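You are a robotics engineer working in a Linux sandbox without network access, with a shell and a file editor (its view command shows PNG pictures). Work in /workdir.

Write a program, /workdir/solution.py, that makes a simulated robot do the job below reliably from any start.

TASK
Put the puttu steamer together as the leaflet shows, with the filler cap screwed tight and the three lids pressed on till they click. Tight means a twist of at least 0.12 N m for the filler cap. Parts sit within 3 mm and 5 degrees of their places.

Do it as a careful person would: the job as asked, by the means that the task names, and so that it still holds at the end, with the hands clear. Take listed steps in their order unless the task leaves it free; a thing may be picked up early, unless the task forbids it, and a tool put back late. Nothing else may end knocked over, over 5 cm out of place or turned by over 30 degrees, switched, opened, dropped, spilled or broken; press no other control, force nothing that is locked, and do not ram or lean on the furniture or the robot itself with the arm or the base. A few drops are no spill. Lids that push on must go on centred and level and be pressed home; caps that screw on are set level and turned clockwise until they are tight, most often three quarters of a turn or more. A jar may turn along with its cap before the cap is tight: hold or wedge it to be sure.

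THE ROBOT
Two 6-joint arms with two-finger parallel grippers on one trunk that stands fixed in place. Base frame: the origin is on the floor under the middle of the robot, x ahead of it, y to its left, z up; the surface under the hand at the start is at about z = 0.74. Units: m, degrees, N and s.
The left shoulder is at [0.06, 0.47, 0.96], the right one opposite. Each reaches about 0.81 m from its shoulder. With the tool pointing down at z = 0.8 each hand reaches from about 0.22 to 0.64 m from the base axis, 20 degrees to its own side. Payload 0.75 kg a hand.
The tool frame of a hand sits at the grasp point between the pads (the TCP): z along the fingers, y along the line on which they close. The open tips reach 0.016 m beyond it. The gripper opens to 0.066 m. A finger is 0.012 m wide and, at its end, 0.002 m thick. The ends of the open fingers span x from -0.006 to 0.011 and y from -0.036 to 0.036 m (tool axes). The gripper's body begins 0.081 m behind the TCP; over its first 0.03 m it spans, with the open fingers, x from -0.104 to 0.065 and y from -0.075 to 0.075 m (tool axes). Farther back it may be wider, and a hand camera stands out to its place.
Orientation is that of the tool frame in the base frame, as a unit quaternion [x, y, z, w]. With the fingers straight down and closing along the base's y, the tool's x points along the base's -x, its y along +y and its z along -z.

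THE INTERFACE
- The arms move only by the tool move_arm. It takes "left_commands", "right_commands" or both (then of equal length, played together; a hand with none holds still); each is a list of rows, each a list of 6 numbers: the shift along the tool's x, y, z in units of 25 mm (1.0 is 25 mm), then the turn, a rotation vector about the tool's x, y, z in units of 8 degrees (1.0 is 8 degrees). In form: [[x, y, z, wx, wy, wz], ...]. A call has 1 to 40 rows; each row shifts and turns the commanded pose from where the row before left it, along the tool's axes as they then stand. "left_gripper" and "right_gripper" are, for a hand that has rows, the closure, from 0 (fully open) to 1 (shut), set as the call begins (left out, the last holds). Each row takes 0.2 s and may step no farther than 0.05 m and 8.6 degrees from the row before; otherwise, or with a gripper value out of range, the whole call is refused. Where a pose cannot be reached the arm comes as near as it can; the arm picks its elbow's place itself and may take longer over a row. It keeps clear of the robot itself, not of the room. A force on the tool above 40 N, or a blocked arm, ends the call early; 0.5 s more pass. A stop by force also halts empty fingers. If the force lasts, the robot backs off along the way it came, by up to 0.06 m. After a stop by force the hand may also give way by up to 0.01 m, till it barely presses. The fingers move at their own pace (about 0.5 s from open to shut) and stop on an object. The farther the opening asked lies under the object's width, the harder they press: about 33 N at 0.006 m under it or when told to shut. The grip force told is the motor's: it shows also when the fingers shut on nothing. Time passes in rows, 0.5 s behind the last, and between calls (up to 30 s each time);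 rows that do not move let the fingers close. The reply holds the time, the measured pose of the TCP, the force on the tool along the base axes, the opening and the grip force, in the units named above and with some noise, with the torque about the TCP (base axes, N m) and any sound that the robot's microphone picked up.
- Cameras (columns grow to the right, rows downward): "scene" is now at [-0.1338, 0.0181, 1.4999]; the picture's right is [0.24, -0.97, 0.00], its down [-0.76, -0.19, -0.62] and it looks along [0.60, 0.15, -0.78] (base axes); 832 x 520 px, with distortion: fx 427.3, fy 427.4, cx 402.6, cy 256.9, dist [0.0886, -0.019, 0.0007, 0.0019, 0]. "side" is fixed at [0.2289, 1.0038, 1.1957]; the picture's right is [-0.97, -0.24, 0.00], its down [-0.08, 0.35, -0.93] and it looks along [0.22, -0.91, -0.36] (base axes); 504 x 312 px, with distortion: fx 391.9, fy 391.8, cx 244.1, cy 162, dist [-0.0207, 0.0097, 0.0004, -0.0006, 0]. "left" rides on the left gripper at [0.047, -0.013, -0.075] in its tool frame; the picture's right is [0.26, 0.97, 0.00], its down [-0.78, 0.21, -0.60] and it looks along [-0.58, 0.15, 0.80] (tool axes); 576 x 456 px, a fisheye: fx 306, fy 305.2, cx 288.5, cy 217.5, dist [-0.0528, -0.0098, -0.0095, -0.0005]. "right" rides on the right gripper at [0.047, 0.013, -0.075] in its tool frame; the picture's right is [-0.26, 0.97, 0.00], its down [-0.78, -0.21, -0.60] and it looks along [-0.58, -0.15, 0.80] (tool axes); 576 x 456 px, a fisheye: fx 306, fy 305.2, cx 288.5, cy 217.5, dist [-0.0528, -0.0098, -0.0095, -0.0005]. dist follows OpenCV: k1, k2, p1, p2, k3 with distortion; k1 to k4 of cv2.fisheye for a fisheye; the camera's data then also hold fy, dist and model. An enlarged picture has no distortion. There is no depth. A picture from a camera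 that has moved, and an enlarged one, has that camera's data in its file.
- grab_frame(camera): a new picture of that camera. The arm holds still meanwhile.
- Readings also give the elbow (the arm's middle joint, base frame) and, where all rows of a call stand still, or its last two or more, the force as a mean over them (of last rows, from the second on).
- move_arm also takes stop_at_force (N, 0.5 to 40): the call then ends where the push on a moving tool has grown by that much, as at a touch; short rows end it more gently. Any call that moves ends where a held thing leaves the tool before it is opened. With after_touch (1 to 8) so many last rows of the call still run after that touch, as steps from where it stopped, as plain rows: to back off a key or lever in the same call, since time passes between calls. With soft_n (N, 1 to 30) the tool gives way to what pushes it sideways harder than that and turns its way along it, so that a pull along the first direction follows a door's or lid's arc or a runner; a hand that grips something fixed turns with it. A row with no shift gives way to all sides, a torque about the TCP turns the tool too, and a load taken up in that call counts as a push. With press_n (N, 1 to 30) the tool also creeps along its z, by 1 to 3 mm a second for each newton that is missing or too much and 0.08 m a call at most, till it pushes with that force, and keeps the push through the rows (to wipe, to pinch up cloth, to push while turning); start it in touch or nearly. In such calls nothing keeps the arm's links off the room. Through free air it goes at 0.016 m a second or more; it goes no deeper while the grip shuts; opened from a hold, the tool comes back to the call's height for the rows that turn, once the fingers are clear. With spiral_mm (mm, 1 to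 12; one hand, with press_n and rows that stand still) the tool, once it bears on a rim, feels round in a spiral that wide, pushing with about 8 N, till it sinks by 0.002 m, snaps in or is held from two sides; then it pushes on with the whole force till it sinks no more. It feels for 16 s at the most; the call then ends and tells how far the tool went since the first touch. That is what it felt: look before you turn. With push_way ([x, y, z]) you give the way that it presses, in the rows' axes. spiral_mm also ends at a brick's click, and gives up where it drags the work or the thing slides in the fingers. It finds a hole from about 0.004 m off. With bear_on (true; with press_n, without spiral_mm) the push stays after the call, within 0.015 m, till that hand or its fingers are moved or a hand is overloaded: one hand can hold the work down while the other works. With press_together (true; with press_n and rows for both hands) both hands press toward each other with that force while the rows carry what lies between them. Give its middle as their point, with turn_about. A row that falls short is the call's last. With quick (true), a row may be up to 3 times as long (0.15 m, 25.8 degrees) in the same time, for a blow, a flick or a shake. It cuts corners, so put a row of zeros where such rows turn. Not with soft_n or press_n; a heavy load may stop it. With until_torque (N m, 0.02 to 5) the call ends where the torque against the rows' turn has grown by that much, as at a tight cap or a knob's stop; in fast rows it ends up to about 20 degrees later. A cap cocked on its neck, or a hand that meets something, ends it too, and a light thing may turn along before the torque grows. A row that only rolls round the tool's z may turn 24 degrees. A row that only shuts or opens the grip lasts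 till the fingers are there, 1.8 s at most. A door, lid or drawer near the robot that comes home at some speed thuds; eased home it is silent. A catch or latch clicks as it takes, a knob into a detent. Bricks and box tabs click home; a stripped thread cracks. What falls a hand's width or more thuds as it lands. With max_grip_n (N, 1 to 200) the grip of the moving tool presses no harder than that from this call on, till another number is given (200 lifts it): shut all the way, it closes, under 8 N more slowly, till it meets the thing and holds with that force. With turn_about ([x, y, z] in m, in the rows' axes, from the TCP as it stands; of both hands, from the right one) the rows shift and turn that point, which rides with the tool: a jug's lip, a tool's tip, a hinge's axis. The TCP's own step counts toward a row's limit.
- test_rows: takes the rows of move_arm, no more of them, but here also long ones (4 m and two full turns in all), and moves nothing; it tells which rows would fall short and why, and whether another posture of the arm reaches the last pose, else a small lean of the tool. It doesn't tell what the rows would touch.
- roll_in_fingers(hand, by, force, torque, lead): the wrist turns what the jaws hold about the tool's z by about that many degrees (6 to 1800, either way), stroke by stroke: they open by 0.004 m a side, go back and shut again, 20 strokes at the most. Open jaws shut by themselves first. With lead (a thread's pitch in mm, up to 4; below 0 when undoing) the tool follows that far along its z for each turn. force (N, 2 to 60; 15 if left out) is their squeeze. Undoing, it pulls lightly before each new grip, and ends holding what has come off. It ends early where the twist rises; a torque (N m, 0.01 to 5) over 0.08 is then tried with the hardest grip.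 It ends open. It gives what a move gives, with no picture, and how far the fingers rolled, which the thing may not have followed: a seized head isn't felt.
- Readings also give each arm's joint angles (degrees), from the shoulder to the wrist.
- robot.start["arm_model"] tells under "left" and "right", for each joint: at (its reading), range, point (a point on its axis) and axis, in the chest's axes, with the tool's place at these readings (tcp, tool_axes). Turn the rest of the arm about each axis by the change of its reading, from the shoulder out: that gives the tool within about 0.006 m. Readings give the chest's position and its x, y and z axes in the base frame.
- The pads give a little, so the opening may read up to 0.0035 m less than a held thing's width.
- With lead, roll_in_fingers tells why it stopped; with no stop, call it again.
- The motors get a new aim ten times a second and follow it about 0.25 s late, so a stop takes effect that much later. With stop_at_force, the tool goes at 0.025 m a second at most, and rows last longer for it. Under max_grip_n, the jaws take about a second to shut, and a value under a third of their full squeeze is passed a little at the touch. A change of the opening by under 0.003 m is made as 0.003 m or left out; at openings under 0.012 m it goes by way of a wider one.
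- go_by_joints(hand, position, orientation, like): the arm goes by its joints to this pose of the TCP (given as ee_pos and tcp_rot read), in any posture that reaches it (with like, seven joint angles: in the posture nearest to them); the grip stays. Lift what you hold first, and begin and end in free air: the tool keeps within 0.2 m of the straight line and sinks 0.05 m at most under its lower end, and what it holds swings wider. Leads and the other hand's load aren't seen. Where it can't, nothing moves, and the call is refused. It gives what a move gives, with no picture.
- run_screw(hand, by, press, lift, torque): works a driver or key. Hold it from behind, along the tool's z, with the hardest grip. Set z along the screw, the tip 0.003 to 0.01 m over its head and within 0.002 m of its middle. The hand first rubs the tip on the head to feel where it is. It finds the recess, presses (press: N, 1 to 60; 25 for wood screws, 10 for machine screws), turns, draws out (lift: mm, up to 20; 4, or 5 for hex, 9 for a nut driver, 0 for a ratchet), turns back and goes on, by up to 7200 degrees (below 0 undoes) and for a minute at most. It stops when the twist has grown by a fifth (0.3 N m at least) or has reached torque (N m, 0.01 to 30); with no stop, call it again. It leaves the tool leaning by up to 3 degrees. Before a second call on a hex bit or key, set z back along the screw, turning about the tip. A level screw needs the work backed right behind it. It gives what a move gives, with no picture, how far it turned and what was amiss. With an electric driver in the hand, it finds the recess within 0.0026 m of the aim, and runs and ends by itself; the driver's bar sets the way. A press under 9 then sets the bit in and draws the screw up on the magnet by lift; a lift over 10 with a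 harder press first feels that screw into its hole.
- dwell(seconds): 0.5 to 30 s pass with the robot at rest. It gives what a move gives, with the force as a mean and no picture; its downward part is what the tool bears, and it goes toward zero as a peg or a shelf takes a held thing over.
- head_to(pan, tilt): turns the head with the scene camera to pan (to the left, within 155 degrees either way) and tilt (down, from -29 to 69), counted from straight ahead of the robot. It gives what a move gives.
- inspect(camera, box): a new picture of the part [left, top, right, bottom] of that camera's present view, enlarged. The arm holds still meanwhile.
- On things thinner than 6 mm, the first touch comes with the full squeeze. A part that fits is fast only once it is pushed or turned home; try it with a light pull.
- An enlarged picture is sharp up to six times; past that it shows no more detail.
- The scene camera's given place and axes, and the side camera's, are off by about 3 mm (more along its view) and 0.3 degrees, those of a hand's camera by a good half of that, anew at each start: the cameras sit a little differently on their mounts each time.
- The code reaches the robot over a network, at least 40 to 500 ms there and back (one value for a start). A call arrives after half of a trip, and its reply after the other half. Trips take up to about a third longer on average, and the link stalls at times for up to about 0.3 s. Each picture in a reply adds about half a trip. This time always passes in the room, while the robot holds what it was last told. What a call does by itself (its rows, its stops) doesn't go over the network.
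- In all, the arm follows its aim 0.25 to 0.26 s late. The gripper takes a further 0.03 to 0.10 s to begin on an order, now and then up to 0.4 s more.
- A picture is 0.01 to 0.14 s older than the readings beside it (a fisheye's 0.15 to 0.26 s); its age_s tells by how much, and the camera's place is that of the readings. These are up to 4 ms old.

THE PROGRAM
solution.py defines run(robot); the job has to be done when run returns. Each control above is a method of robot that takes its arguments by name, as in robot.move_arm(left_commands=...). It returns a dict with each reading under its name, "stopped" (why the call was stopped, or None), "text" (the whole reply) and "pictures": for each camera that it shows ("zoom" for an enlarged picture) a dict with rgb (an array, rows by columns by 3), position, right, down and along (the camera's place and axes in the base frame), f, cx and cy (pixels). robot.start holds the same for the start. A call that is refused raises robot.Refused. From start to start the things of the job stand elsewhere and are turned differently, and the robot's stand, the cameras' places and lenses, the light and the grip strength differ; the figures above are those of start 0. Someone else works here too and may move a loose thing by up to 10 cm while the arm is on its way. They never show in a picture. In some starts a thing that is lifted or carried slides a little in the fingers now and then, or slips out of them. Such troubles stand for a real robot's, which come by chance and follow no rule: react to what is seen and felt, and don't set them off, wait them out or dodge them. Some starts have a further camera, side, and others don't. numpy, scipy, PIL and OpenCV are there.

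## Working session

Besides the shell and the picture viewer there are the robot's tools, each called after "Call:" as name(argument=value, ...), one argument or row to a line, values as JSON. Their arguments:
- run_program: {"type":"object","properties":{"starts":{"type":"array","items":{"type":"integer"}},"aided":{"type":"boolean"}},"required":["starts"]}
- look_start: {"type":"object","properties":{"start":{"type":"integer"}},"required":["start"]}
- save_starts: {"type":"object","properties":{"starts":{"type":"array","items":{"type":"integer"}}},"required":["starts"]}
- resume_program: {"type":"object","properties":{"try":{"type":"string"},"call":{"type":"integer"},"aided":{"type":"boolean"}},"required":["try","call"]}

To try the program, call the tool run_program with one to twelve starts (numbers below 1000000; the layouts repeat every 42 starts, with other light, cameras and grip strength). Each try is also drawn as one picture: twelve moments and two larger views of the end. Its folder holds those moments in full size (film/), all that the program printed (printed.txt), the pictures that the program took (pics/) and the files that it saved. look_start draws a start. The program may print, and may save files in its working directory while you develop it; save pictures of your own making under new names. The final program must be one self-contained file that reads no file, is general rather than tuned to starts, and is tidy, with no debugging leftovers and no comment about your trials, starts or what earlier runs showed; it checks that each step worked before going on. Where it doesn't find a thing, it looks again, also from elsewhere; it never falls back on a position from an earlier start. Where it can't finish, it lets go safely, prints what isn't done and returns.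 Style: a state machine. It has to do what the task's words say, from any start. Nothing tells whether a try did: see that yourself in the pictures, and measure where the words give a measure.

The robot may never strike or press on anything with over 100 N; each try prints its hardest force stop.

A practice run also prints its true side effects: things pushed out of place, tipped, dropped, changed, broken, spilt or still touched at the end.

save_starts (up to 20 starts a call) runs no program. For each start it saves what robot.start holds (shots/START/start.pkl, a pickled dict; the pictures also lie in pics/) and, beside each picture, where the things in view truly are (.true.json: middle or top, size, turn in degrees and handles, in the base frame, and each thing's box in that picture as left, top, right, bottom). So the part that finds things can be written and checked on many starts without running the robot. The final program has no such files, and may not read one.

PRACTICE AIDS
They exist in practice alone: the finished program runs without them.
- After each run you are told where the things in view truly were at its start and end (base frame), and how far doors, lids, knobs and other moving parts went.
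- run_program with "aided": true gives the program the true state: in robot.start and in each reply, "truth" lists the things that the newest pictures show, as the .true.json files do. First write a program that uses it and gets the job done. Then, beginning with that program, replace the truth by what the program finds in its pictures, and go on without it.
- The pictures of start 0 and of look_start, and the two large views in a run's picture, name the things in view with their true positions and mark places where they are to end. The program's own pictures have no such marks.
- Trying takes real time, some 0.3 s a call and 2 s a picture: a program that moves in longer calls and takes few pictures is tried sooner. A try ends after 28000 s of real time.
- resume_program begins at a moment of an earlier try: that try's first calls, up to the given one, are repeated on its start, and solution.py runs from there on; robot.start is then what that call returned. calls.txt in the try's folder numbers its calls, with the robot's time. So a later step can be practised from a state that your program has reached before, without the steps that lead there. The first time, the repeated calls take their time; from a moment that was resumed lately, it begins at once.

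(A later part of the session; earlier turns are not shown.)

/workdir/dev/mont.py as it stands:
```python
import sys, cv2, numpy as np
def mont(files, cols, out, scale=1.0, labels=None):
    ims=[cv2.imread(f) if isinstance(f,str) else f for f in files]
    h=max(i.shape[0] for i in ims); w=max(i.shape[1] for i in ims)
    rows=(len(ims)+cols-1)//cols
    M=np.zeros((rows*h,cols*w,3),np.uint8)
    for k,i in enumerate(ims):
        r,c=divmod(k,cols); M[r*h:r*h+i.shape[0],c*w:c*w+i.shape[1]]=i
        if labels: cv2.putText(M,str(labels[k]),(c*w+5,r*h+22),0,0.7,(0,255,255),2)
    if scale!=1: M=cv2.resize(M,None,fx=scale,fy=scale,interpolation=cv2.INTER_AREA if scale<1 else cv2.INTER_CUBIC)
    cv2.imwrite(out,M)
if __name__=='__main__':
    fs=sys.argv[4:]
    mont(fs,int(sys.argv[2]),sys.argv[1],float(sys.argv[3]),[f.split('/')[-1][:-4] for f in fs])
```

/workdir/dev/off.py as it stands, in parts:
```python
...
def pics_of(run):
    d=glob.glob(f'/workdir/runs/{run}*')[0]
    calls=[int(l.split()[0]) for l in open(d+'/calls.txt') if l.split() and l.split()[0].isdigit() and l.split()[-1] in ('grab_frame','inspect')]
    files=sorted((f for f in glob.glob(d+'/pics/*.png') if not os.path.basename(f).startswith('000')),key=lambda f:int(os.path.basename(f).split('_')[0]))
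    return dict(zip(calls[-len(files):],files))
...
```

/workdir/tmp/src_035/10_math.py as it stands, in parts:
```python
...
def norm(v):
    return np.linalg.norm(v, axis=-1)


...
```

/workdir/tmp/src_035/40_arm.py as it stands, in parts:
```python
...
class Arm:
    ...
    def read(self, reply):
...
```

```bash
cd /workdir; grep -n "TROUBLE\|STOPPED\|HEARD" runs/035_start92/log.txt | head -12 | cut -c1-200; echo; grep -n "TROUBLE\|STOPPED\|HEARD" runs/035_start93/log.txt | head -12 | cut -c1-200
```

```text
114: 104  208.3 STOPPED stopped in row 25 (left hand): the torque grew by the amount asked; the commanded pose is now the measured one
245: 183  373.9 TROUBLE the ring doesn't sit in its place
270: 199  414.5 STOPPED stopped in row 7 (left hand): the held thing left the tool; the commanded pose is now the measured one
271: 199  414.5 TROUBLE the left arm was stopped: stopped in row 7 (left hand): the held thing left the tool; the commanded pose is now the measured one
449: 356  733.9 TROUBLE no tube is to be seen
532: 451  925.9 TROUBLE no tube is to be seen
614: 544 1111.3 TROUBLE no tube is to be seen
696: 637 1302.8 TROUBLE no tube is to be seen
778: 730 1488.8 TROUBLE no tube is to be seen
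860: 823 1675.8 TROUBLE no tube is to be seen
942: 916 1861.2 TROUBLE no tube is to be seen
1026:1009 2045.6 TROUBLE no tube is to be seen

116: 106  228.7 STOPPED stopped in row 25 (left hand): the torque grew by the amount asked; the commanded pose is now the measured one
178: 144  299.9 TROUBLE the ring doesn't sit in its place
470: 325  740.3 HEARD heard: thud
471: 325  740.3 STOPPED stopped in row 5 (left hand): the held thing left the tool; the commanded pose is now the measured one
472: 325  740.3 TROUBLE the left arm was stopped: stopped in row 5 (left hand): the held thing left the tool; the commanded pose is now the measured one
562: 339  771.7 TROUBLE the sleeve is not seen in its place
699: 417  978.1 TROUBLE no way to bring a sleeve to its place
704: 420  991.8 TROUBLE something has been moved
713: 432 1002.1 TROUBLE no way to bring a sleeve to its place
746: 456 1047.6 TROUBLE no way to bring a sleeve to its place
753: 459 1060.1 TROUBLE the sieve is not where it was
762: 471 1069.5 TROUBLE no way to bring a sleeve to its place
```

View /workdir/runs/035_start92/film.png

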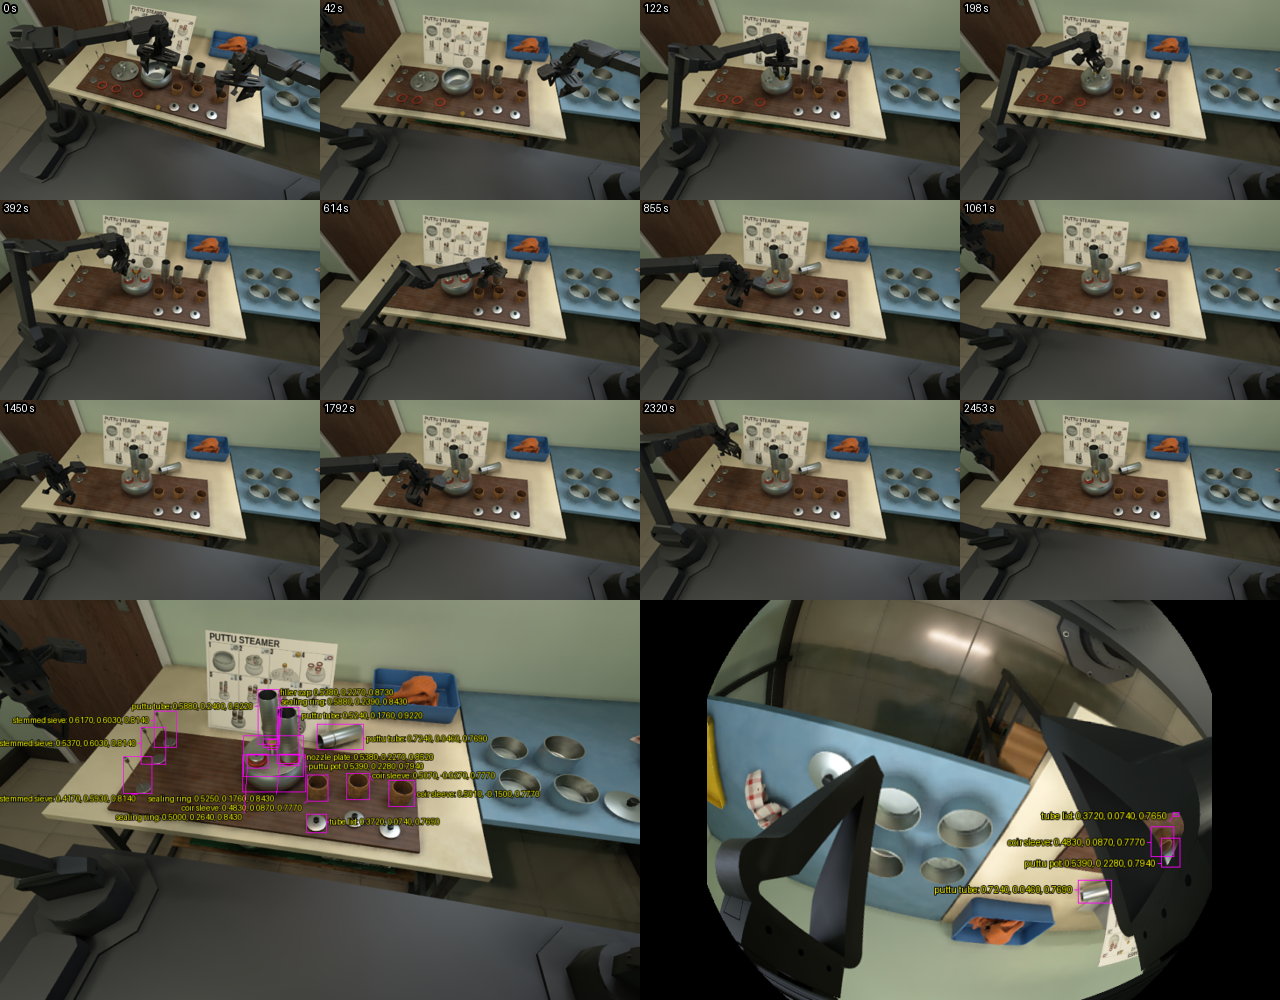

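View /workdir/runs/035_start93/film.png

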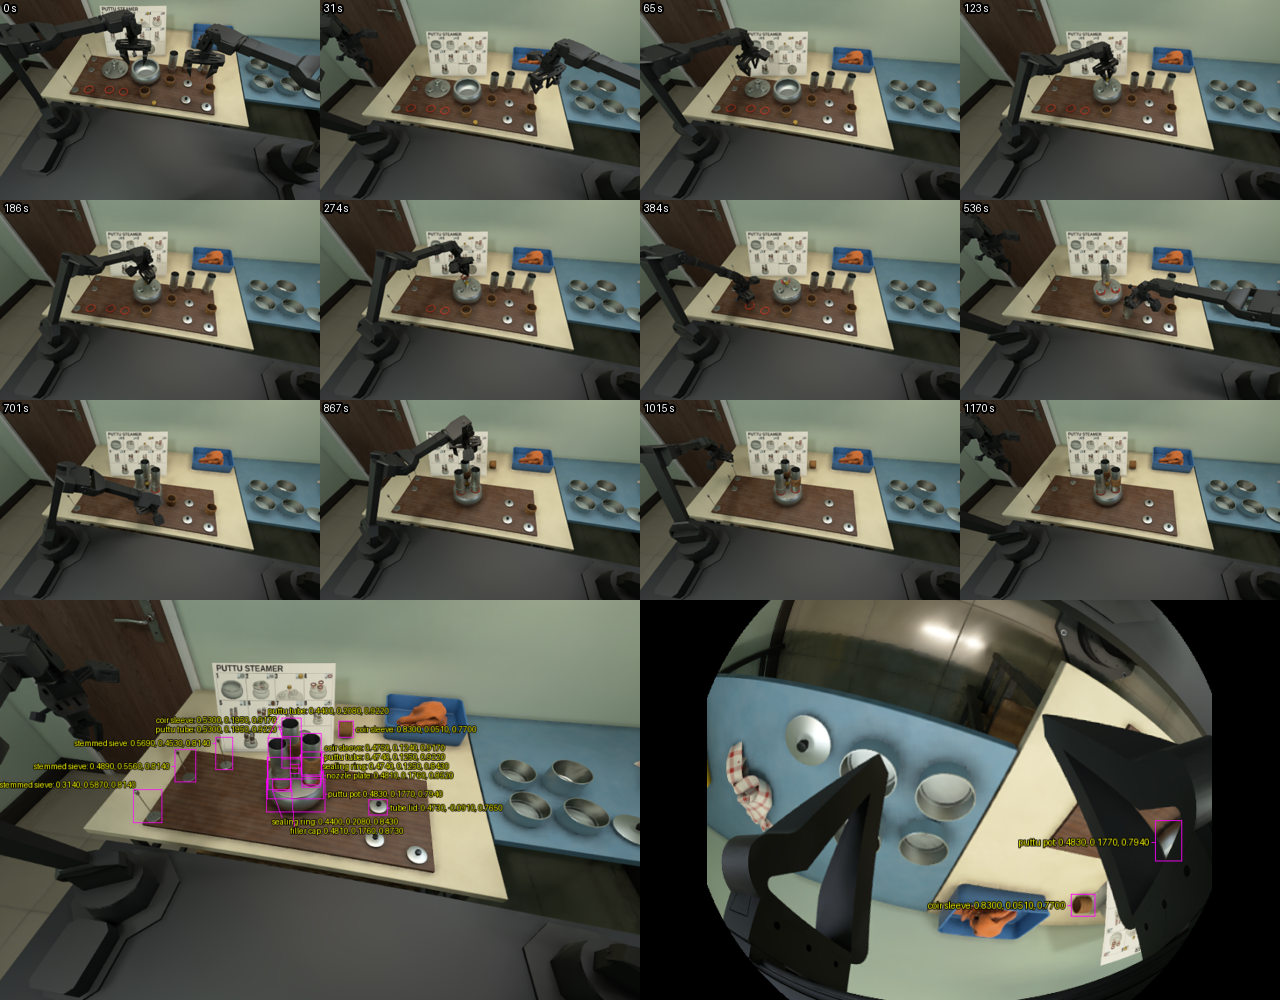

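```bash
cd /workdir; grep -v "followed\|settle" runs/035_start92/log.txt | awk '$1>=183 && $1<=356' | cut -c1-200 | head -130
```

```text
 183  373.9 look True 0 0.88/653 plate 0.84/312 | 0.90/1182 plate 0.85/550 u 0.9 low:
 183  373.9 pose ring 0.5188 358
 183  373.9 pose ring 0.5945 414
 183  373.9 pose ring 0.5657 414
 183  373.9 pose ring 0.5178 427
 183  373.9 pose ring 0.3821 415
 183  373.9 pose ring 0.4458 414
 183  373.9 pose ring 0.4323 435
 183  373.9 pose ring 0.44 427
 183  373.9 pose ring 0.4794 427
 183  373.9 pose ring 0.5478 418
 183  373.9 pose ring 0.5118 400
 183  373.9 pose ring 0.5929 390
 183  373.9 pose ring 0.9135 403
 183  373.9 look True 0 0.89/836 ring 0.88/189 plate 0.85/306 | 0.92/1408 ring 0.94/215 plate 0.88/560 u 5.7 low:
 183  373.9 CHECK ring [-0.43  0.29  8.33] 12.7662
 183  373.9 TROUBLE the ring doesn't sit in its place
 183  373.9 state tamp [('ring', 2)] left cpu 34 wall 769
 186  381.1 look True 0 0.79/734 ring 0.68/149 plate 0.85/323 u 1.0 low:
 186  381.1 look True 1 0.82/733 ring 0.79/148 plate 0.85/325 u 1.6 low:
 188  389.0 tamp 25.7855 [-0.74  0.47  0.4 ] [-1.5  1.3 -1.6]
 190  394.0 state check [('ring', 2)] left cpu 35 wall 792
 192  394.0 look True 0 0.84/788 plate 0.85/355 | 0.92/1314 plate 0.90/586 u 2.1 low:
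 192  394.0 pose ring 0.9138 323
 192  394.0 look True 0 0.86/938 ring 0.84/149 plate 0.86/355 | 0.93/1495 ring 0.97/174 plate 0.90/588 u 1.4 low:
 192  394.0 CHECK ring [-0.48  0.34 -0.25] 0.362
 192  394.0 state choose [('tube', 0)] left cpu 36 wall 798
 192  394.0 plans [(1.8, 'left', array([0.62, 0.07, 0.75]), 38)]
 192  394.0 state approach [('tube', 0)] left cpu 36 wall 798
 195  401.4 look True 0 0.83/1103 tube 0.76/85 u 6.3 low:cap 0.59/42
 195  401.4 state grasp [('tube', 0)] left cpu 37 wall 808
 197  408.0 grasp tube 0.049 [-0.12 -0.89 -1.59 -0.11  0.14 -0.33]
 198  410.7 state carry [('tube', 0)] left cpu 37 wall 819
 198  410.7 way 0.873 [ -19.13   32.17   74.03  -19.14   36.58 -154.64] 0.0
 199  414.5 STOPPED stopped in row 7 (left hand): the held thing left the tool; the commanded pose is now the measured one
 199  414.5 TROUBLE the left arm was stopped: stopped in row 7 (left hand): the held thing left the tool; the commanded pose is now the measured one
 199  414.5 state recover [('tube', 0)] left cpu 37 wall 825
 202  420.4 state review [('tube', 0)] left cpu 37 wall 832
 205  425.6 look True 0 0.91/1553 plate 0.87/715 u 0.7 low:
 211  425.6 fallen 0.5769 [214.48 532.5  807.46] [-0.14  0.95  0.26] 0.5734 148
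 211  425.6 fallen 0.5769 [234.47 545.67 771.25] [ 0.09 -0.99 -0.14] 0.4497 153
 211  425.6 fallen 0.5603 [217.82 478.78 802.77] [-0.11  0.98  0.17] 0.5382 152
 211  425.6 fallen 0.5603 [218.35 488.53 801.42] [-0.07 -0.99  0.14] 0.5141 161
 211  425.6 fallen 0.5534 [ 219.46 -266.11  811.83] [-0.14  0.95  0.28] 0.5739 155
 211  425.6 fallen 0.5534 [ 222.12 -241.9   805.77] [-0.09 -0.97  0.21] 0.6134 143
 211  425.6 fallen 0.5391 [213.89 581.14 807.47] [-0.11  0.97  0.2 ] 0.5964 134
 211  425.6 fallen 0.5391 [213.56 589.87 808.1 ] [-0.11 -0.96  0.24] 0.5365 140
 211  425.6 fallen 0.4904 [ 226.08 -271.72  798.54] [-0.09  0.97  0.21] 0.488 151
 211  425.6 fallen 0.4904 [ 219.73 -265.23  811.65] [-0.1  -0.97  0.23] 0.5557 151
 211  425.6 fallen 0.4835 [291.52 -35.66 772.23] [ 0.    1.   -0.02] 0.6532 135
 211  425.6 fallen 0.4835 [290.55 -31.54 773.82] [ 0.   -1.    0.01] 0.6104 139
 211  425.6 fallen 0.4779 [ 235.99 -126.5   772.6 ] [ 0.02  1.   -0.08] 0.6623 156
 211  425.6 fallen 0.4779 [ 223.71 -113.88  799.08] [-0.09 -0.97  0.24] 0.6545 161
 211  425.6 fallen 0.4749 [271.4   21.43 787.1 ] [-0.06  0.99  0.08] 0.5668 123
 211  425.6 fallen 0.4749 [289.74  13.7  774.32] [ 0.04 -1.   -0.04] 0.597 139
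 211  425.6 fallen 0.4649 [219.66 632.13 794.35] [-0.07  0.98  0.17] 0.496 116
 211  425.6 fallen 0.4649 [236.22 632.44 766.38] [ 0.07 -0.99 -0.11] 0.4469 129
 211  425.6 fallen 0.4547 [216.23 424.3  806.68] [-0.14  0.96  0.24] 0.5347 162
 211  425.6 fallen 0.4547 [212.05 457.82 813.55] [-0.19 -0.9   0.39] 0.5267 165
 212  425.6 fallen! [ 236.36 -128.1   770.72] [ 0.02  1.   -0.07] 0.475 378
 213  425.6 fallen! [220.97 -99.51 803.88] [-0.12 -0.95  0.28] 0.4355 384
 214  425.6 fallen! [288.98 -31.13 775.81] [-0.02  1.    0.02] 0.3466 375
 214  425.6 state search [('tube', 0)] left cpu 56 wall 892
 217  454.5 look True 0 0.89/668 u 1.9 low:
 220  459.4 look True 0 0.88/568 u 3.3 low:
 223  464.6 look True 0 0.88/1432 u 3.1 low:
 226  469.4 look True 0 0.87/899 u 1.9 low:
 231  480.6 look True 0 0.92/483 u 2.8 low:
 234  485.3 look True 0 0.88/1031 u 2.1 low:
 239  495.7 look True 0 0.88/291 u 2.3 low:
 242  500.2 look True 0 0.92/249 u 1.4 low:
 245  505.5 look True 0 0.90/518 u 2.9 low:
 250  516.1 look True 0 0.92/483 u 1.7 low:
 255  526.2 look True 0 0.89/526 u 1.5 low:
 260  536.3 look True 0 0.86/1248 u 1.3 low:sieve 0.36/44,sieve 0.59/42
 263  541.3 look True 0 0.93/606 u 1.2 low:
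 268  551.9 look True 0 0.69/205 u 2.7 low:
 268  551.9 look True 1 0.69/205 u 2.7 low:
 268  551.9 look True 3 0.69/205 u 2.7 low:
 271  557.3 look True 0 0.84/707 u 1.4 low:
 274  562.2 look True 0 0.83/326 u 1.8 low:
 279  571.4 look True 0 0.93/327 u 1.8 low:
 282  576.7 look True 0 0.95/110 u 0.4 low:
 285  581.3 look True 0 0.94/237 u 1.1 low:
 290  590.0 look True 0 0.79/458 u 1.4 low:
 295  598.7 look True 0 0.86/875 u 1.0 low:sieve 0.49/36
 295  598.7 state resume [('tube', 0)] left cpu 67 wall 1164
 295  598.7 state choose [('tube', 0)] left cpu 67 wall 1164
 295  598.7 plans [(2.9, 'left', array([ 0.58, -0.  ,  0.75]), 46)]
 295  598.7 state approach [('tube', 0)] left cpu 67 wall 1164
 300  609.8 look True 0 0.93/733 tube 0.99/102 u 3.2 low:
 300  609.8 state grasp [('tube', 0)] left cpu 68 wall 1183
 303  618.2 grasp tube 0.0489 [ 0.33 -0.89  2.52 -0.51 -0.05 -0.19]
 304  620.8 state carry [('tube', 0)] left cpu 68 wall 1207
 304  620.8 way 1.1326 [-25.16  28.96  82.1   15.49  22.97 155.58] 0.0
 306  627.6 state align [('tube', 0)] left cpu 68 wall 1220
 308  627.6 look True 0 0.82/853 tube 0.96/102 plate 0.74/373 | 0.94/1111 tube 0.91/142 plate 0.89/429 u 2.5 low:
 308  627.6 seen [-0.36  0.44 26.36] 0.5538 [-2.08  0.51  2.69 -0.2   0.37 -0.21]
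 309  632.3 state enter [('tube', 0)] left cpu 69 wall 1234
 310  634.7 enter 13.4 [-0.82  1.02  8.54] [ 0.6  0.7 -2.2]
 310  634.7 state lower [('tube', 0)] left cpu 69 wall 1239
 311  637.0 lower -2.0 [ 1.39 -1.44  0.31] [ 2.5 -1.   0.4]
 311  637.0 state release [('tube', 0)] left cpu 69 wall 1248
 314  642.5 state check [('tube', 0)] left cpu 69 wall 1258
 316  642.5 look True 0 0.85/863 plate 0.81/386 | 0.92/948 plate 0.87/408 u 1.9 low:
 316  642.5 pose tube 0.9594 322
 316  642.5 look True 0 0.85/963 tube 0.94/104 plate 0.81/376 | 0.93/1168 tube 0.97/218 plate 0.87/409 u 1.7 low:
 316  642.5 CHECK tube [ 0.54 -0.11 -0.14] 0.1546
 316  642.5 state choose [('tube', 1)] left cpu 71 wall 1265
 316  642.5 plans [(3.8, 'right', array([ 0.66, -0.16,  0.75]), 38)]
 316  642.5 state approach [('tube', 1)] right cpu 71 wall 1265
 321  656.0 look True 0 0.94/493 tube 1.00/88 u 1.6 low:
 321  656.0 state grasp [('tube', 1)] right cpu 72 wall 1285
 323  662.4 grasp tube 0.0489 [-1.22 -0.12 -2.6  -0.17  0.09  0.15]
 324  665.1 state carry [('tube', 1)] right cpu 72 wall 1301
 324  665.1 way 0.499 [  65.77   65.42   33.83  -14.5    46.24 -152.8 ] 0.0
 326  673.2 state align [('tube', 1)] right cpu 72 wall 1317
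 328  673.2 look False 0 0.77/420 tube 0.39/88 | 0.77/363 tube 0.38/160 u 3.7 low:tube 0.38/248
 328  673.2 look False 1 0.77/420 tube 0.39/88 | 0.76/363 tube 0.37/160 u 3.5 low:tube 0.38/248
 328  673.2 look True 3 0.94/422 tube 0.99/90 | 0.90/395 tube 0.79/192 u 5.0 low:
 328  673.2 seen [-1.24 -0.45  3.13] 1.9445 [-15.19  -2.68  13.14   0.92  -2.01   0.75]
 328  673.2 state carry [('tube', 1)] right cpu 74 wall 1326
 328  673.2 way 0.4239 [  66.26   62.74   35.93  -17.16   45.48 -151.36] 0.0
 329  678.8 state align [('tube', 1)] right cpu 74 wall 1340
 331  678.8 look True 0 0.95/490 tube 0.99/91 | 0.93/369 tube 0.94/180 u 2.6 low:
 331  678.8 seen [ 1.13 -0.7  17.98] 0.4129 [ 0.54  0.96  0.65 -0.3   0.31 -0.25]
 332  682.9 state lower [('tube', 1)] right cpu 75 wall 1352
 333  685.2 lower -2.0 [0.87 0.15 3.25] [ -4.6 -10.5  -2.1]
 333  685.2 state release [('tube', 1)] right cpu 75 wall 1359
 335  689.0 state choose [('tube', 1)] right cpu 75 wall 1366
```

```bash
cd /workdir; awk '$1>=308 && $1<=340' runs/035_start93/log.txt | grep -v "pose sleeve" | cut -c1-260 | head -70
```

```text
 309  674.2 look True 0 0.88/1106 plate 0.88/138 | 0.95/1061 plate 0.96/99 u 1.9 low:
 309  674.2 pose tube 0.9749 370
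 309  674.2 look True 0 0.89/1186 tube 1.00/84 plate 0.88/138 | 0.96/1346 tube 0.96/286 plate 0.96/99 u 1.7 low:
 309  674.2 CHECK tube [-0.54 -0.38  0.52] 0.0982
 309  674.2 state choose [('sleeve', 0)] left cpu 55 wall 1412
 309  674.2 plans [(4.2, 'left', array([0.35, 0.15, 0.75]), 30), (4.4, 'left', array([0.46, 0.02, 0.75]), 22)]
 309  674.2 state approach [('sleeve', 0)] left cpu 61 wall 1422
 311  691.6 followed 0.28 True [-62.59  40.38  87.26  37.61  63.53  62.41] [ 0.01  0.02  0.03 -0.19  0.08  0.22] [-29.93  26.76   1.07  43.9   12.32 219.13] [ 0.    0.99  0.63  0.33 -1.38 -0.93] [ 0.01 -0.28 -0.09  0.15  0.    0.02] [-0.01  0.   -0.41 -0.05  0
 312  691.6 look True 0 0.93/533 sleeve 0.94/200 u 3.7 low:
 312  691.6 state grasp [('sleeve', 0)] left cpu 62 wall 1443
 313  696.0 followed 0.045 True [-62.52  46.49  88.21  39.88  57.75  57.77] [-0.03  0.02  0.22  0.01 -0.14 -0.04] [ 0.09  6.12  0.99  2.08 -5.7  -4.42] [ 0.    0.48  0.01  0.18 -0.4  -0.34] [-0.04 -0.28  0.12  0.28 -0.19 -0.19] [-0.01  0.01 -0.4  -0.1   0.1  -
 314  697.8 grasp sleeve 0.0584 [ 0.94 -0.58  1.85 -0.03 -0.13  0.17]
 315  700.5 followed 0.05 True [-62.48  42.69  87.61  38.48  61.37  60.5 ] [ 0.04  0.14  0.08 -0.07 -0.11 -0.19] [ 0.   -3.77 -0.32 -1.39  3.35  2.74] [ 0.   -0.45 -0.07 -0.16  0.42  0.33] [ 0.03 -1.76 -0.78 -0.09  0.28 -0.07] [-0.01  0.01 -0.4  -0.1   0.07 -0
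 315  700.5 state carry [('sleeve', 0)] left cpu 62 wall 1455
 315  700.5 way 1.4669 [-21.18  46.96  56.06 -26.94  73.15 -91.8 ] 0.0
 316  708.3 followed 0.18 True [-62.52  37.01  85.7   36.6   67.62  65.21] [-0.03 -0.04  0.15  0.07 -0.18  0.04] [ 0.   -5.54 -1.84 -1.95  6.15  4.53] [ 0.   -0.61 -0.2  -0.21  0.68  0.5 ] [-0.04 -1.87 -0.72  0.06  0.17  0.12] [-0.01  0.05 -0.4  -0.11  0.04 -0
 317  711.2 followed 0.18 True [-62.52  29.2   77.24  34.23  81.53  74.  ] [ 0.01  0.22 -0.19 -0.05  0.06  0.11] [-0.03 -7.85 -8.3  -2.3  13.72  8.83] [-0.   -1.21 -1.28 -0.35  2.12  1.36] [ 0.01 -1.56 -1.04 -0.    0.34  0.2 ] [-0.01  0.04 -0.36 -0.1  -0.01 -0
 318  717.3 followed 0.18 True [-41.53  21.21  50.16   6.65 110.97 -19.5 ] [-0.08 -0.13  0.33  0.02 -0.16 -0.13] [ 21.    -7.77 -27.27 -27.63  29.5  -93.39] [ 0.58 -0.21 -0.75 -0.76  0.81 -2.56] [ 0.05 -1.66 -0.57 -0.18  0.1  -0.3 ] [-0.01  0.09 -0.41 -0.11  0
 319  722.8 followed 0.18 True [ -21.18   46.24   33.66  -25.51   93.22 -103.41] [ 0.14  0.36  0.29  0.56  0.03 -0.12] [ 20.27  24.9  -16.17 -32.13 -17.9  -84.04] [ 0.22  0.27 -0.17 -0.35 -0.19 -0.91] [ 0.26  0.04 -0.53  0.08 -0.28 -0.32] [-0.03  0.06 -0.33 -0
 319  722.8 state align [('sleeve', 0)] left cpu 67 wall 1500
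 321  722.8 look False 0 0.59/946 sleeve 0.31/183 tube 0.32/71 | 0.74/772 sleeve 0.33/168 tube 0.43/157 u 2.6 low:ring 0.24/28,ring 0.52/27,tube 0.39/228,sleeve 0.31/351
 321  722.8 look False 1 0.64/927 sleeve 0.25/187 tube 0.83/48 | 0.82/770 sleeve 0.36/170 tube 0.80/152 u 3.5 low:ring 0.54/27,sleeve 0.30/357
 321  722.8 look False 3 0.66/923 sleeve 0.27/181 tube 0.80/51 | 0.83/772 sleeve 0.37/171 tube 0.84/152 u 2.1 low:sleeve 0.31/352
 323  722.8 look False 0 0.68/783 tube 0.27/71 | 0.85/605 tube 0.46/157 u 2.1 low:ring 0.46/26,tube 0.38/228
 323  722.8 look True 1 0.76/768 tube 0.81/52 | 0.92/603 tube 0.76/155 u 3.3 low:ring 0.46/26
 323  722.8 look True 0 0.86/993 sleeve 0.94/219 tube 1.00/42 | 0.95/737 sleeve 0.91/186 tube 0.91/102 u 6.4 low:
 323  722.8 seen [ -7.77   3.26 104.92] 0.4436 [-14.68   0.43  16.7   -0.53  -0.17  -0.33]
 323  722.8 state carry [('sleeve', 0)] left cpu 76 wall 1538
 323  722.8 way 1.0765 [ -22.7    41.45   60.91  -24.62   64.82 -112.6 ] 0.0
 324  737.7 followed 0.18 True [ -22.7    43.4    28.98  -21.7    91.66 -126.4 ] [ 0.04  0.05 -0.12 -0.09  0.11  0.1 ] [ -1.37  -2.48  -4.4    4.37  -1.54 -23.11] [-0.19 -0.35 -0.62  0.61 -0.22 -3.24] [-0.09 -1.96 -0.86 -0.09 -0.23 -0.13] [ 0.01  0.15 -0.26  0
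 325  740.3 HEARD heard: thud
 325  740.3 STOPPED stopped in row 5 (left hand): the held thing left the tool; the commanded pose is now the measured one
 325  740.3 TROUBLE the left arm was stopped: stopped in row 5 (left hand): the held thing left the tool; the commanded pose is now the measured one
 325  740.3 state recover [('sleeve', 0)] left cpu 76 wall 1571
 326  741.8 state release [('sleeve', 0)] left cpu 76 wall 1573
 328  745.8 followed 0.07 True [ -22.7    44.7    24.55  -21.82   94.56 -127.78] [ 0.04 -0.19  0.25  0.05 -0.25  0.14] [ -0.     3.61 -13.38  -0.01   8.81  -4.23] [ 0.    0.85 -2.71 -0.05  1.68 -0.81] [ 0.06 -0.4  -0.52 -0.27 -0.09 -0.06] [ 0.02  0.16 -0.29  0
 329  747.1 state check [('sleeve', 0)] left cpu 76 wall 1579
 331  747.1 look False 0 0.81/1119 tube 0.24/54 | 0.80/825 tube 0.30/186 u 2.4 low:tube 0.28/240
 331  747.1 look True 1 0.90/1114 tube 1.00/53 | 0.97/816 tube 1.00/181 u 3.0 low:
 331  747.1 look False 0 0.88/1147 sleeve 0.23/37 tube 1.00/53 | 0.87/972 sleeve 0.34/168 tube 0.99/167 u 2.4 low:sleeve 0.32/205
 331  747.1 look False 1 0.88/1152 sleeve 0.37/42 tube 1.00/53 | 0.87/971 sleeve 0.36/168 tube 0.99/167 u 2.1 low:sleeve 0.36/210
 331  747.1 look False 3 0.88/1155 sleeve 0.29/45 tube 1.00/53 | 0.87/972 sleeve 0.36/168 tube 0.99/167 u 1.5 low:sleeve 0.35/213
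 331  747.1 state look_again [('sleeve', 0)] left cpu 84 wall 1592
 333  760.9 followed 0.28 True [-22.87  33.03  50.43 -11.    83.44  50.45] [ 0.02 -0.1  -0.05 -0.22  0.03 -0.06] [ -0.15 -11.96  26.5   10.89 -11.52 178.46] [-0.01 -0.55  1.21  0.5  -0.53  8.17] [-0.1  -1.97 -0.01 -0.16 -0.34  0.05] [ 0.02  0.12 -0.22  0.02 -0
 333  760.9 state check [('sleeve', 0)] left cpu 84 wall 1604
 335  760.9 look True 0 0.88/563 tube 0.75/133 | 0.97/836 tube 1.00/181 u 1.9 low:
 335  760.9 look False 0 0.78/696 sleeve 0.33/119 tube 0.76/145 | 0.87/988 sleeve 0.34/168 tube 0.99/167 u 2.4 low:sleeve 0.34/287
 335  760.9 look False 1 0.79/697 sleeve 0.36/121 tube 0.76/145 | 0.87/989 sleeve 0.34/168 tube 1.00/167 u 2.0 low:sleeve 0.35/289
 335  760.9 look False 3 0.79/696 sleeve 0.29/107 tube 0.77/147 | 0.86/1010 sleeve 0.28/160 tube 1.00/187 u 1.9 low:sleeve 0.29/267
 335  760.9 state look_again [('sleeve', 0)] left cpu 90 wall 1614
 337  771.7 followed 0.28 True [-37.11  27.93  58.21  12.78  76.16 -24.55] [ 0.1  -0.11 -0.08 -0.09  0.23  0.11] [-14.24  -5.15   7.83  23.62  -7.32 -75.05] [-1.77 -0.64  0.98  2.94 -0.91 -9.34] [-0.02 -1.9  -0.05  0.14 -0.15 -0.07] [ 0.02  0.09 -0.24 -0.04 -0
 337  771.7 state check [('sleeve', 0)] left cpu 90 wall 1624
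 339  771.7 look True 0 0.94/510 tube 0.99/115 | 0.96/826 tube 0.98/173 u 2.7 low:
 339  771.7 look False 0 0.83/622 sleeve 0.22/107 tube 0.98/116 | 0.85/986 sleeve 0.30/169 tube 0.98/163 u 2.4 low:sleeve 0.27/276
 339  771.7 look False 1 0.82/634 sleeve 0.20/103 tube 0.98/118 | 0.85/1008 sleeve 0.29/166 tube 0.98/180 u 2.0 low:pot 0.53/40,sleeve 0.25/269
 339  771.7 look False 3 0.82/645 sleeve 0.22/97 tube 0.98/121 | 0.87/985 sleeve 0.32/142 tube 0.98/179 u 1.5 low:pot 0.42/55,sleeve 0.28/239
 339  771.7 TROUBLE the sleeve is not seen in its place
 339  771.7 state recover [('sleeve', 0)] left cpu 96 wall 1634
```

```bash
cd /workdir; awk '$1>=193 && $1<=204' runs/035_start92/log.txt | cut -c1-230; python3 - <<'E'
import glob,re
import numpy as np
for f in sorted(glob.glob('runs/02[5-9]_*/log.txt')+glob.glob('runs/03[015]_*/log.txt')):
    L=open(f).read().splitlines(); st=None; g=None
    for l in L:
        w=l.split()
        if len(w)<3: continue
        if w[2]=='state': st=' '.join(w[3:7])
        if w[2]=='grasp': g=float(w[1])
        if 'TROUBLE' in l and ('left the' in l or 'slid' in l): print(f[5:17],w[0],st,'%.1f s after grasp'%(float(w[1])-g), l[21:90])
        if w[2]=='seen':
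            v=np.array([float(x) for x in re.findall(r'\[([^\]]*)\]',l)[-1].split()])
            if np.linalg.norm(v[:3])>7: print(f[5:17],w[0],st,'SLID',v,'%.0f'%np.linalg.norm(v[:3]))
E
```

```text
 194  401.4 followed 0.28 True [ -31.6    59.32   33.8   -17.35   49.55 -156.14] [-0.07  0.19 -0.31 -0.04  0.18  0.29] [ -6.5   25.6  -42.06 -14.03 -19.44 -43.51] [ 0.01  3.24 -3.78  0.11  0.53 -0.16] [ 0.11 -0.27 -1.11  0.01  0.3
 195  401.4 look True 0 0.83/1103 tube 0.76/85 u 6.3 low:cap 0.59/42
 195  401.4 state grasp [('tube', 0)] left cpu 37 wall 808
 196  406.1 followed 0.045 True [ -31.66   61.31   40.87  -19.76   40.92 -152.77] [-0.05 -0.35  0.25  0.22 -0.03 -0.26] [-0.13  2.19  6.77 -2.45 -8.45  3.65] [ 0.    0.21  0.28 -0.15 -0.46  0.2 ] [-0.01 -0.76  0.14 -0.03 -0.3  -0.
 197  408.0 grasp tube 0.049 [-0.12 -0.89 -1.59 -0.11  0.14 -0.33]
 198  410.7 followed 0.05 True [ -31.63   60.03   37.89  -18.99   45.18 -153.97] [-0.02 -0.26 -0.16 -0.08 -0.16  0.05] [ 0.   -1.63 -2.72  1.27  4.17 -1.77] [ 0.   -0.17 -0.38  0.15  0.53 -0.21] [ 0.02 -2.81 -0.97  0.02  0.04 -0.1
 198  410.7 state carry [('tube', 0)] left cpu 37 wall 819
 198  410.7 way 0.873 [ -19.13   32.17   74.03  -19.14   36.58 -154.64] 0.0
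 199  414.5 STOPPED stopped in row 7 (left hand): the held thing left the tool; the commanded pose is now the measured one
 199  414.5 TROUBLE the left arm was stopped: stopped in row 7 (left hand): the held thing left the tool; the commanded pose is now the measured one
 199  414.5 state recover [('tube', 0)] left cpu 37 wall 825
 202  420.4 followed 0.07 True [ -25.42   48.48   23.26  -14.25   70.8  -163.07] [-0.02 -0.02 -0.16 -0.32  0.26  0.2 ] [  0.     3.71 -17.26   1.28  13.26  -3.02] [ 0.    0.66 -2.24  0.11  1.55 -0.32] [ 0.02 -0.46 -1.01 -0.24  0.4
 202  420.4 state review [('tube', 0)] left cpu 37 wall 832
 204  425.6 followed 0.28 True [25.99 -6.32 94.83 -3.11 90.21 61.07] [ 0.    0.03  0.46 -0.07 -0.43  0.31] [ 51.4  -54.75  71.74  10.81  19.3  224.31] [ 2.39 -2.55  3.34  0.5   0.9  10.45] [ 0.18 -1.    0.33  0.02 -0.05  0.47] [ 0
026_start52/ 261 align [('tube', 1)] left SLID [-10.27  -0.38  14.32   0.21   0.09   0.12] 18
027_start70/ 77 hook [('ring', 1)] left 23.2 s after grasp he left arm was stopped: stopped in row 13 (left hand): the held thin
031_start104 502 grasp [('lid', 1)] left 2.5 s after grasp he left arm was stopped: stopped in row 8 (left hand): the held thing
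031_start74/ 183 carry [('tube', 0)] right 6.1 s after grasp he right arm was stopped: stopped in row 7 (right hand): the held thi
031_start86/ 331 grasp [('sieve', 0)] left 2.3 s after grasp he left arm was stopped: stopped in row 7 (left hand): the held thing
031_start86/ 351 align [('sieve', 0)] left SLID [-6.97  1.21  2.99 -0.05  0.74 -0.03] 8
031_start88/ 53 grasp [('cap', 0)] left 2.3 s after grasp he left arm was stopped: stopped in row 8 (left hand): the held thing
035_start91/ 202 grasp [('ring', 2)] left 2.3 s after grasp he left arm was stopped: stopped in row 6 (left hand): the held thing
035_start92/ 199 carry [('tube', 0)] left 6.5 s after grasp he left arm was stopped: stopped in row 7 (left hand): the held thing
035_start92/ 328 align [('tube', 1)] right SLID [-15.19  -2.68  13.14   0.92  -2.01   0.75] 20
035_start93/ 323 align [('sleeve', 0)] left SLID [-14.68   0.43  16.7   -0.53  -0.17  -0.33] 22
035_start93/ 325 carry [('sleeve', 0)] left 42.5 s after grasp he left arm was stopped: stopped in row 5 (left hand): the held thing
```

```bash
cd /workdir; cat dev/off.py; cat dev/fallen.py; ls runs/035_start92/pics | sed -n 1,400p | awk 'NR>100 && NR<135' | tr '\n' ' '; ls runs/035_start92/st | sort -n | tr '\n' ' '
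```

```text
import sys,pickle,glob,os,time
sys.path.insert(0,'/workdir/dev')
from mont import mont
for f in sorted(glob.glob('/workdir/src/*.py')): exec(compile(open(f).read(),f,'exec'))
exec(open('/workdir/dev/tail.py').read())
class Dummy:
    n=0;t=0;Refused=RuntimeError
ROBOT=Dummy(); T0=time.time()
def note(tag,*a):
    if tag not in('state',): print(tag,*a)
def load(run,n):
    return U(open(glob.glob(f'/workdir/runs/{run}*/st/{n}.pkl')[0],'rb')).load()[0]
import json
def pics_of(run):
    d=glob.glob(f'/workdir/runs/{run}*')[0]
    calls=[int(l.split()[0]) for l in open(d+'/calls.txt') if l.split() and l.split()[0].isdigit() and l.split()[-1] in ('grab_frame','inspect')]
    files=sorted((f for f in glob.glob(d+'/pics/*.png') if not os.path.basename(f).startswith('000')),key=lambda f:int(os.path.basename(f).split('_')[0]))
    return dict(zip(calls[-len(files):],files))
def pic(f):
    d=json.load(open(f[:-4]+'.json')); d['rgb']=cv2.imread(f)[...,::-1].copy(); return d
def replay(run,n):
    """job at state n; pictures are served from the run, in order"""
    job=load(run,n); files=[f for k,f in sorted(pics_of(run).items()) if k>n]
    def serve(**k):
        f=files.pop(0); return {'pictures':{f[:-4].split('_')[-1]:pic(f)}}
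    ROBOT.grab_frame=ROBOT.inspect=serve
    return job
_note=note
def note(tag,*a):
    if tag=='look':
        fit,focus,good,lvl=a
        mont([overlay(v,fit) for v in fit.views],2,'/workdir/tmp/m.png')
        print('look',good,lvl,' | '.join('%.2f/%d'%fit.match(None,v)+''.join(' %s %.2f/%d'%((p.kind,)+fit.match(p,v)) for p in focus) for v in fit.views))
    else: _note(tag,*a)
exec(open('/workdir/dev/off.py').read())
for run,n,z in (('033_start1',59,68),('033_start1',145,156),('033_start47',63,73),('033_start53',66,80)):
    job=replay(run,n); sc=job.scene; P=pics_of(run); t0=time.time()
    j2=load(run,min(int(f.split('/')[-1][:-4]) for f in glob.glob(f'/workdir/runs/{run}/st/*.pkl') if int(f.split('/')[-1][:-4])>z)); 
    for a,b in zip(sc.arms,j2.scene.arms): a.q,a.gap=b.q,b.gap
    ff=Scene.find_fallen
    def find_fallen(part,tiles):
        ROBOT.inspect=lambda **k:{'pictures':{'zoom':pic(P[z])}}
        ff(sc,part,tiles)
    sc.find_fallen=find_fallen
    _n=note
    def note(tag,*a):
        if tag.startswith('fallen') and (a[-2]>.6 or '!' in tag): print(' ',tag,*[round(x,2) if isinstance(x,float) else x for x in a])
    print(run,n); sc.review(); print('  missing',len(sc.missing),'%.0fs'%(time.time()-t0))
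1068_right.json 1068_right.png 1073_left.json 1073_left.png 1078_right.json 1078_right.png 1081_zoom.json 1081_zoom.png 1082_zoom.json 1082_zoom.png 1083_zoom.json 1083_zoom.png 1084_zoom.json 1084_zoom.png 1085_zoom.json 1085_zoom.png 1086_zoom.json 1086_zoom.png 1087_zoom.json 1087_zoom.png 1088_zoom.json 1088_zoom.png 1089_zoom.json 1089_zoom.png 1090_zoom.json 1090_zoom.png 1093_left.json 1093_left.png 1097_left.json 1097_left.png 1100_left.json 1100_left.png 1103_left.json 1103_left.png 0.pkl 38.pkl 41.pkl 44.pkl 46.pkl 52.pkl 53.pkl 54.pkl 57.pkl 59.pkl 62.pkl 65.pkl 67.pkl 73.pkl 74.pkl 75.pkl 77.pkl 84.pkl 86.pkl 93.pkl 95.pkl 102.pkl 104.pkl 111.pkl 115.pkl 117.pkl 120.pkl 123.pkl 125.pkl 129.pkl 132.pkl 136.pkl 138.pkl 141.pkl 144.pkl 146.pkl 149.pkl 152.pkl 156.pkl 158.pkl 161.pkl 169.pkl 171.pkl 174.pkl 177.pkl 181.pkl 183.pkl 190.pkl 192.pkl 195.pkl 198.pkl 199.pkl 202.pkl 214.pkl 295.pkl 300.pkl 304.pkl 306.pkl 309.pkl 310.pkl 311.pkl 314.pkl 316.pkl 321.pkl 324.pkl 326.pkl 328.pkl 329.pkl 332.pkl 333.pkl 335.pkl 340.pkl 343.pkl 345.pkl 349.pkl 350.pkl 351.pkl 354.pkl 356.pkl 358.pkl 370.pkl 451.pkl 463.pkl 544.pkl 556.pkl 637.pkl 649.pkl 730.pkl 742.pkl 823.pkl 835.pkl 916.pkl 928.pkl 1009.pkl 1021.pkl 1102.pkl 1114.pkl 1195.pkl 1207.pkl 
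```

```bash
cd /workdir; python3 dev/mont.py tmp/m.png 2 0.75 runs/035_start92/pics/{206,207,208,209,210,211}_zoom.png
```

```text
[ WARN:0@0.009] global loadsave.cpp:275 findDecoder imread_('runs/035_start92/pics/206_zoom.png'): can't open/read file: check file path/integrity
[ WARN:0@0.009] global loadsave.cpp:275 findDecoder imread_('runs/035_start92/pics/207_zoom.png'): can't open/read file: check file path/integrity
[ WARN:0@0.009] global loadsave.cpp:275 findDecoder imread_('runs/035_start92/pics/208_zoom.png'): can't open/read file: check file path/integrity
[ WARN:0@0.009] global loadsave.cpp:275 findDecoder imread_('runs/035_start92/pics/209_zoom.png'): can't open/read file: check file path/integrity
[ WARN:0@0.022] global loadsave.cpp:275 findDecoder imread_('runs/035_start92/pics/211_zoom.png'): can't open/read file: check file path/integrity
Traceback (most recent call last):
  File "/workdir/dev/mont.py", line 14, in <module>
    mont(fs,int(sys.argv[2]),sys.argv[1],float(sys.argv[3]),[f.split('/')[-1][:-4] for f in fs])
    ~~~~^^^^^^^^^^^^^^^^^^^^^^^^^^^^^^^^^^^^^^^^^^^^^^^^^^^^^^^^^^^^^^^^^^^^^^^^^^^^^^^^^^^^^^^^
  File "/workdir/dev/mont.py", line 4, in mont
    h=max(i.shape[0] for i in ims); w=max(i.shape[1] for i in ims)
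  File "/workdir/dev/mont.py", line 4, in <genexpr>
    h=max(i.shape[0] for i in ims); w=max(i.shape[1] for i in ims)
          ^^^^^^^
AttributeError: 'NoneType' object has no attribute 'shape'
```

View /workdir/tmp/m.png

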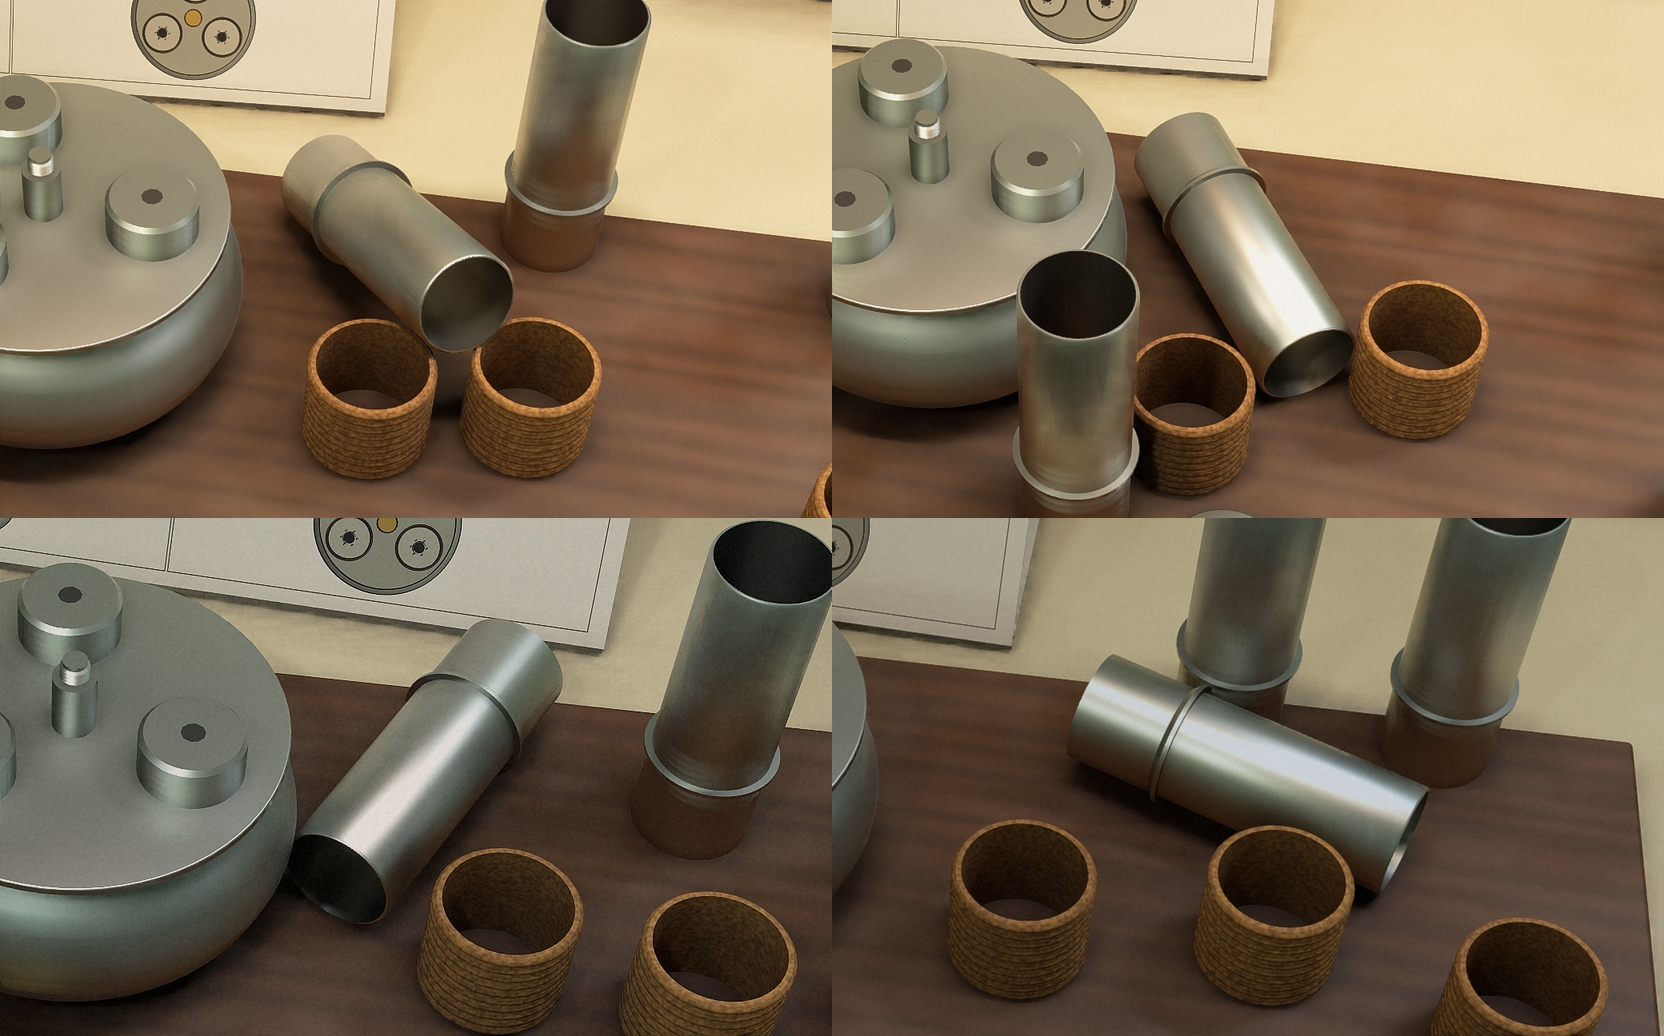

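```bash
cd /workdir; python3 - <<'E'
exec(open('dev/off.py').read())
P=pics_of('035_start92'); fs=[P[k] for k in sorted(P) if 205<k<212]; print(fs)
mont([cv2.imread(f) for f in fs],2,'tmp/m.png',0.75)
E
```

```text
['/workdir/runs/035_start92/pics/246_zoom.png', '/workdir/runs/035_start92/pics/247_zoom.png', '/workdir/runs/035_start92/pics/248_zoom.png', '/workdir/runs/035_start92/pics/249_zoom.png', '/workdir/runs/035_start92/pics/250_zoom.png', '/workdir/runs/035_start92/pics/251_zoom.png']
```

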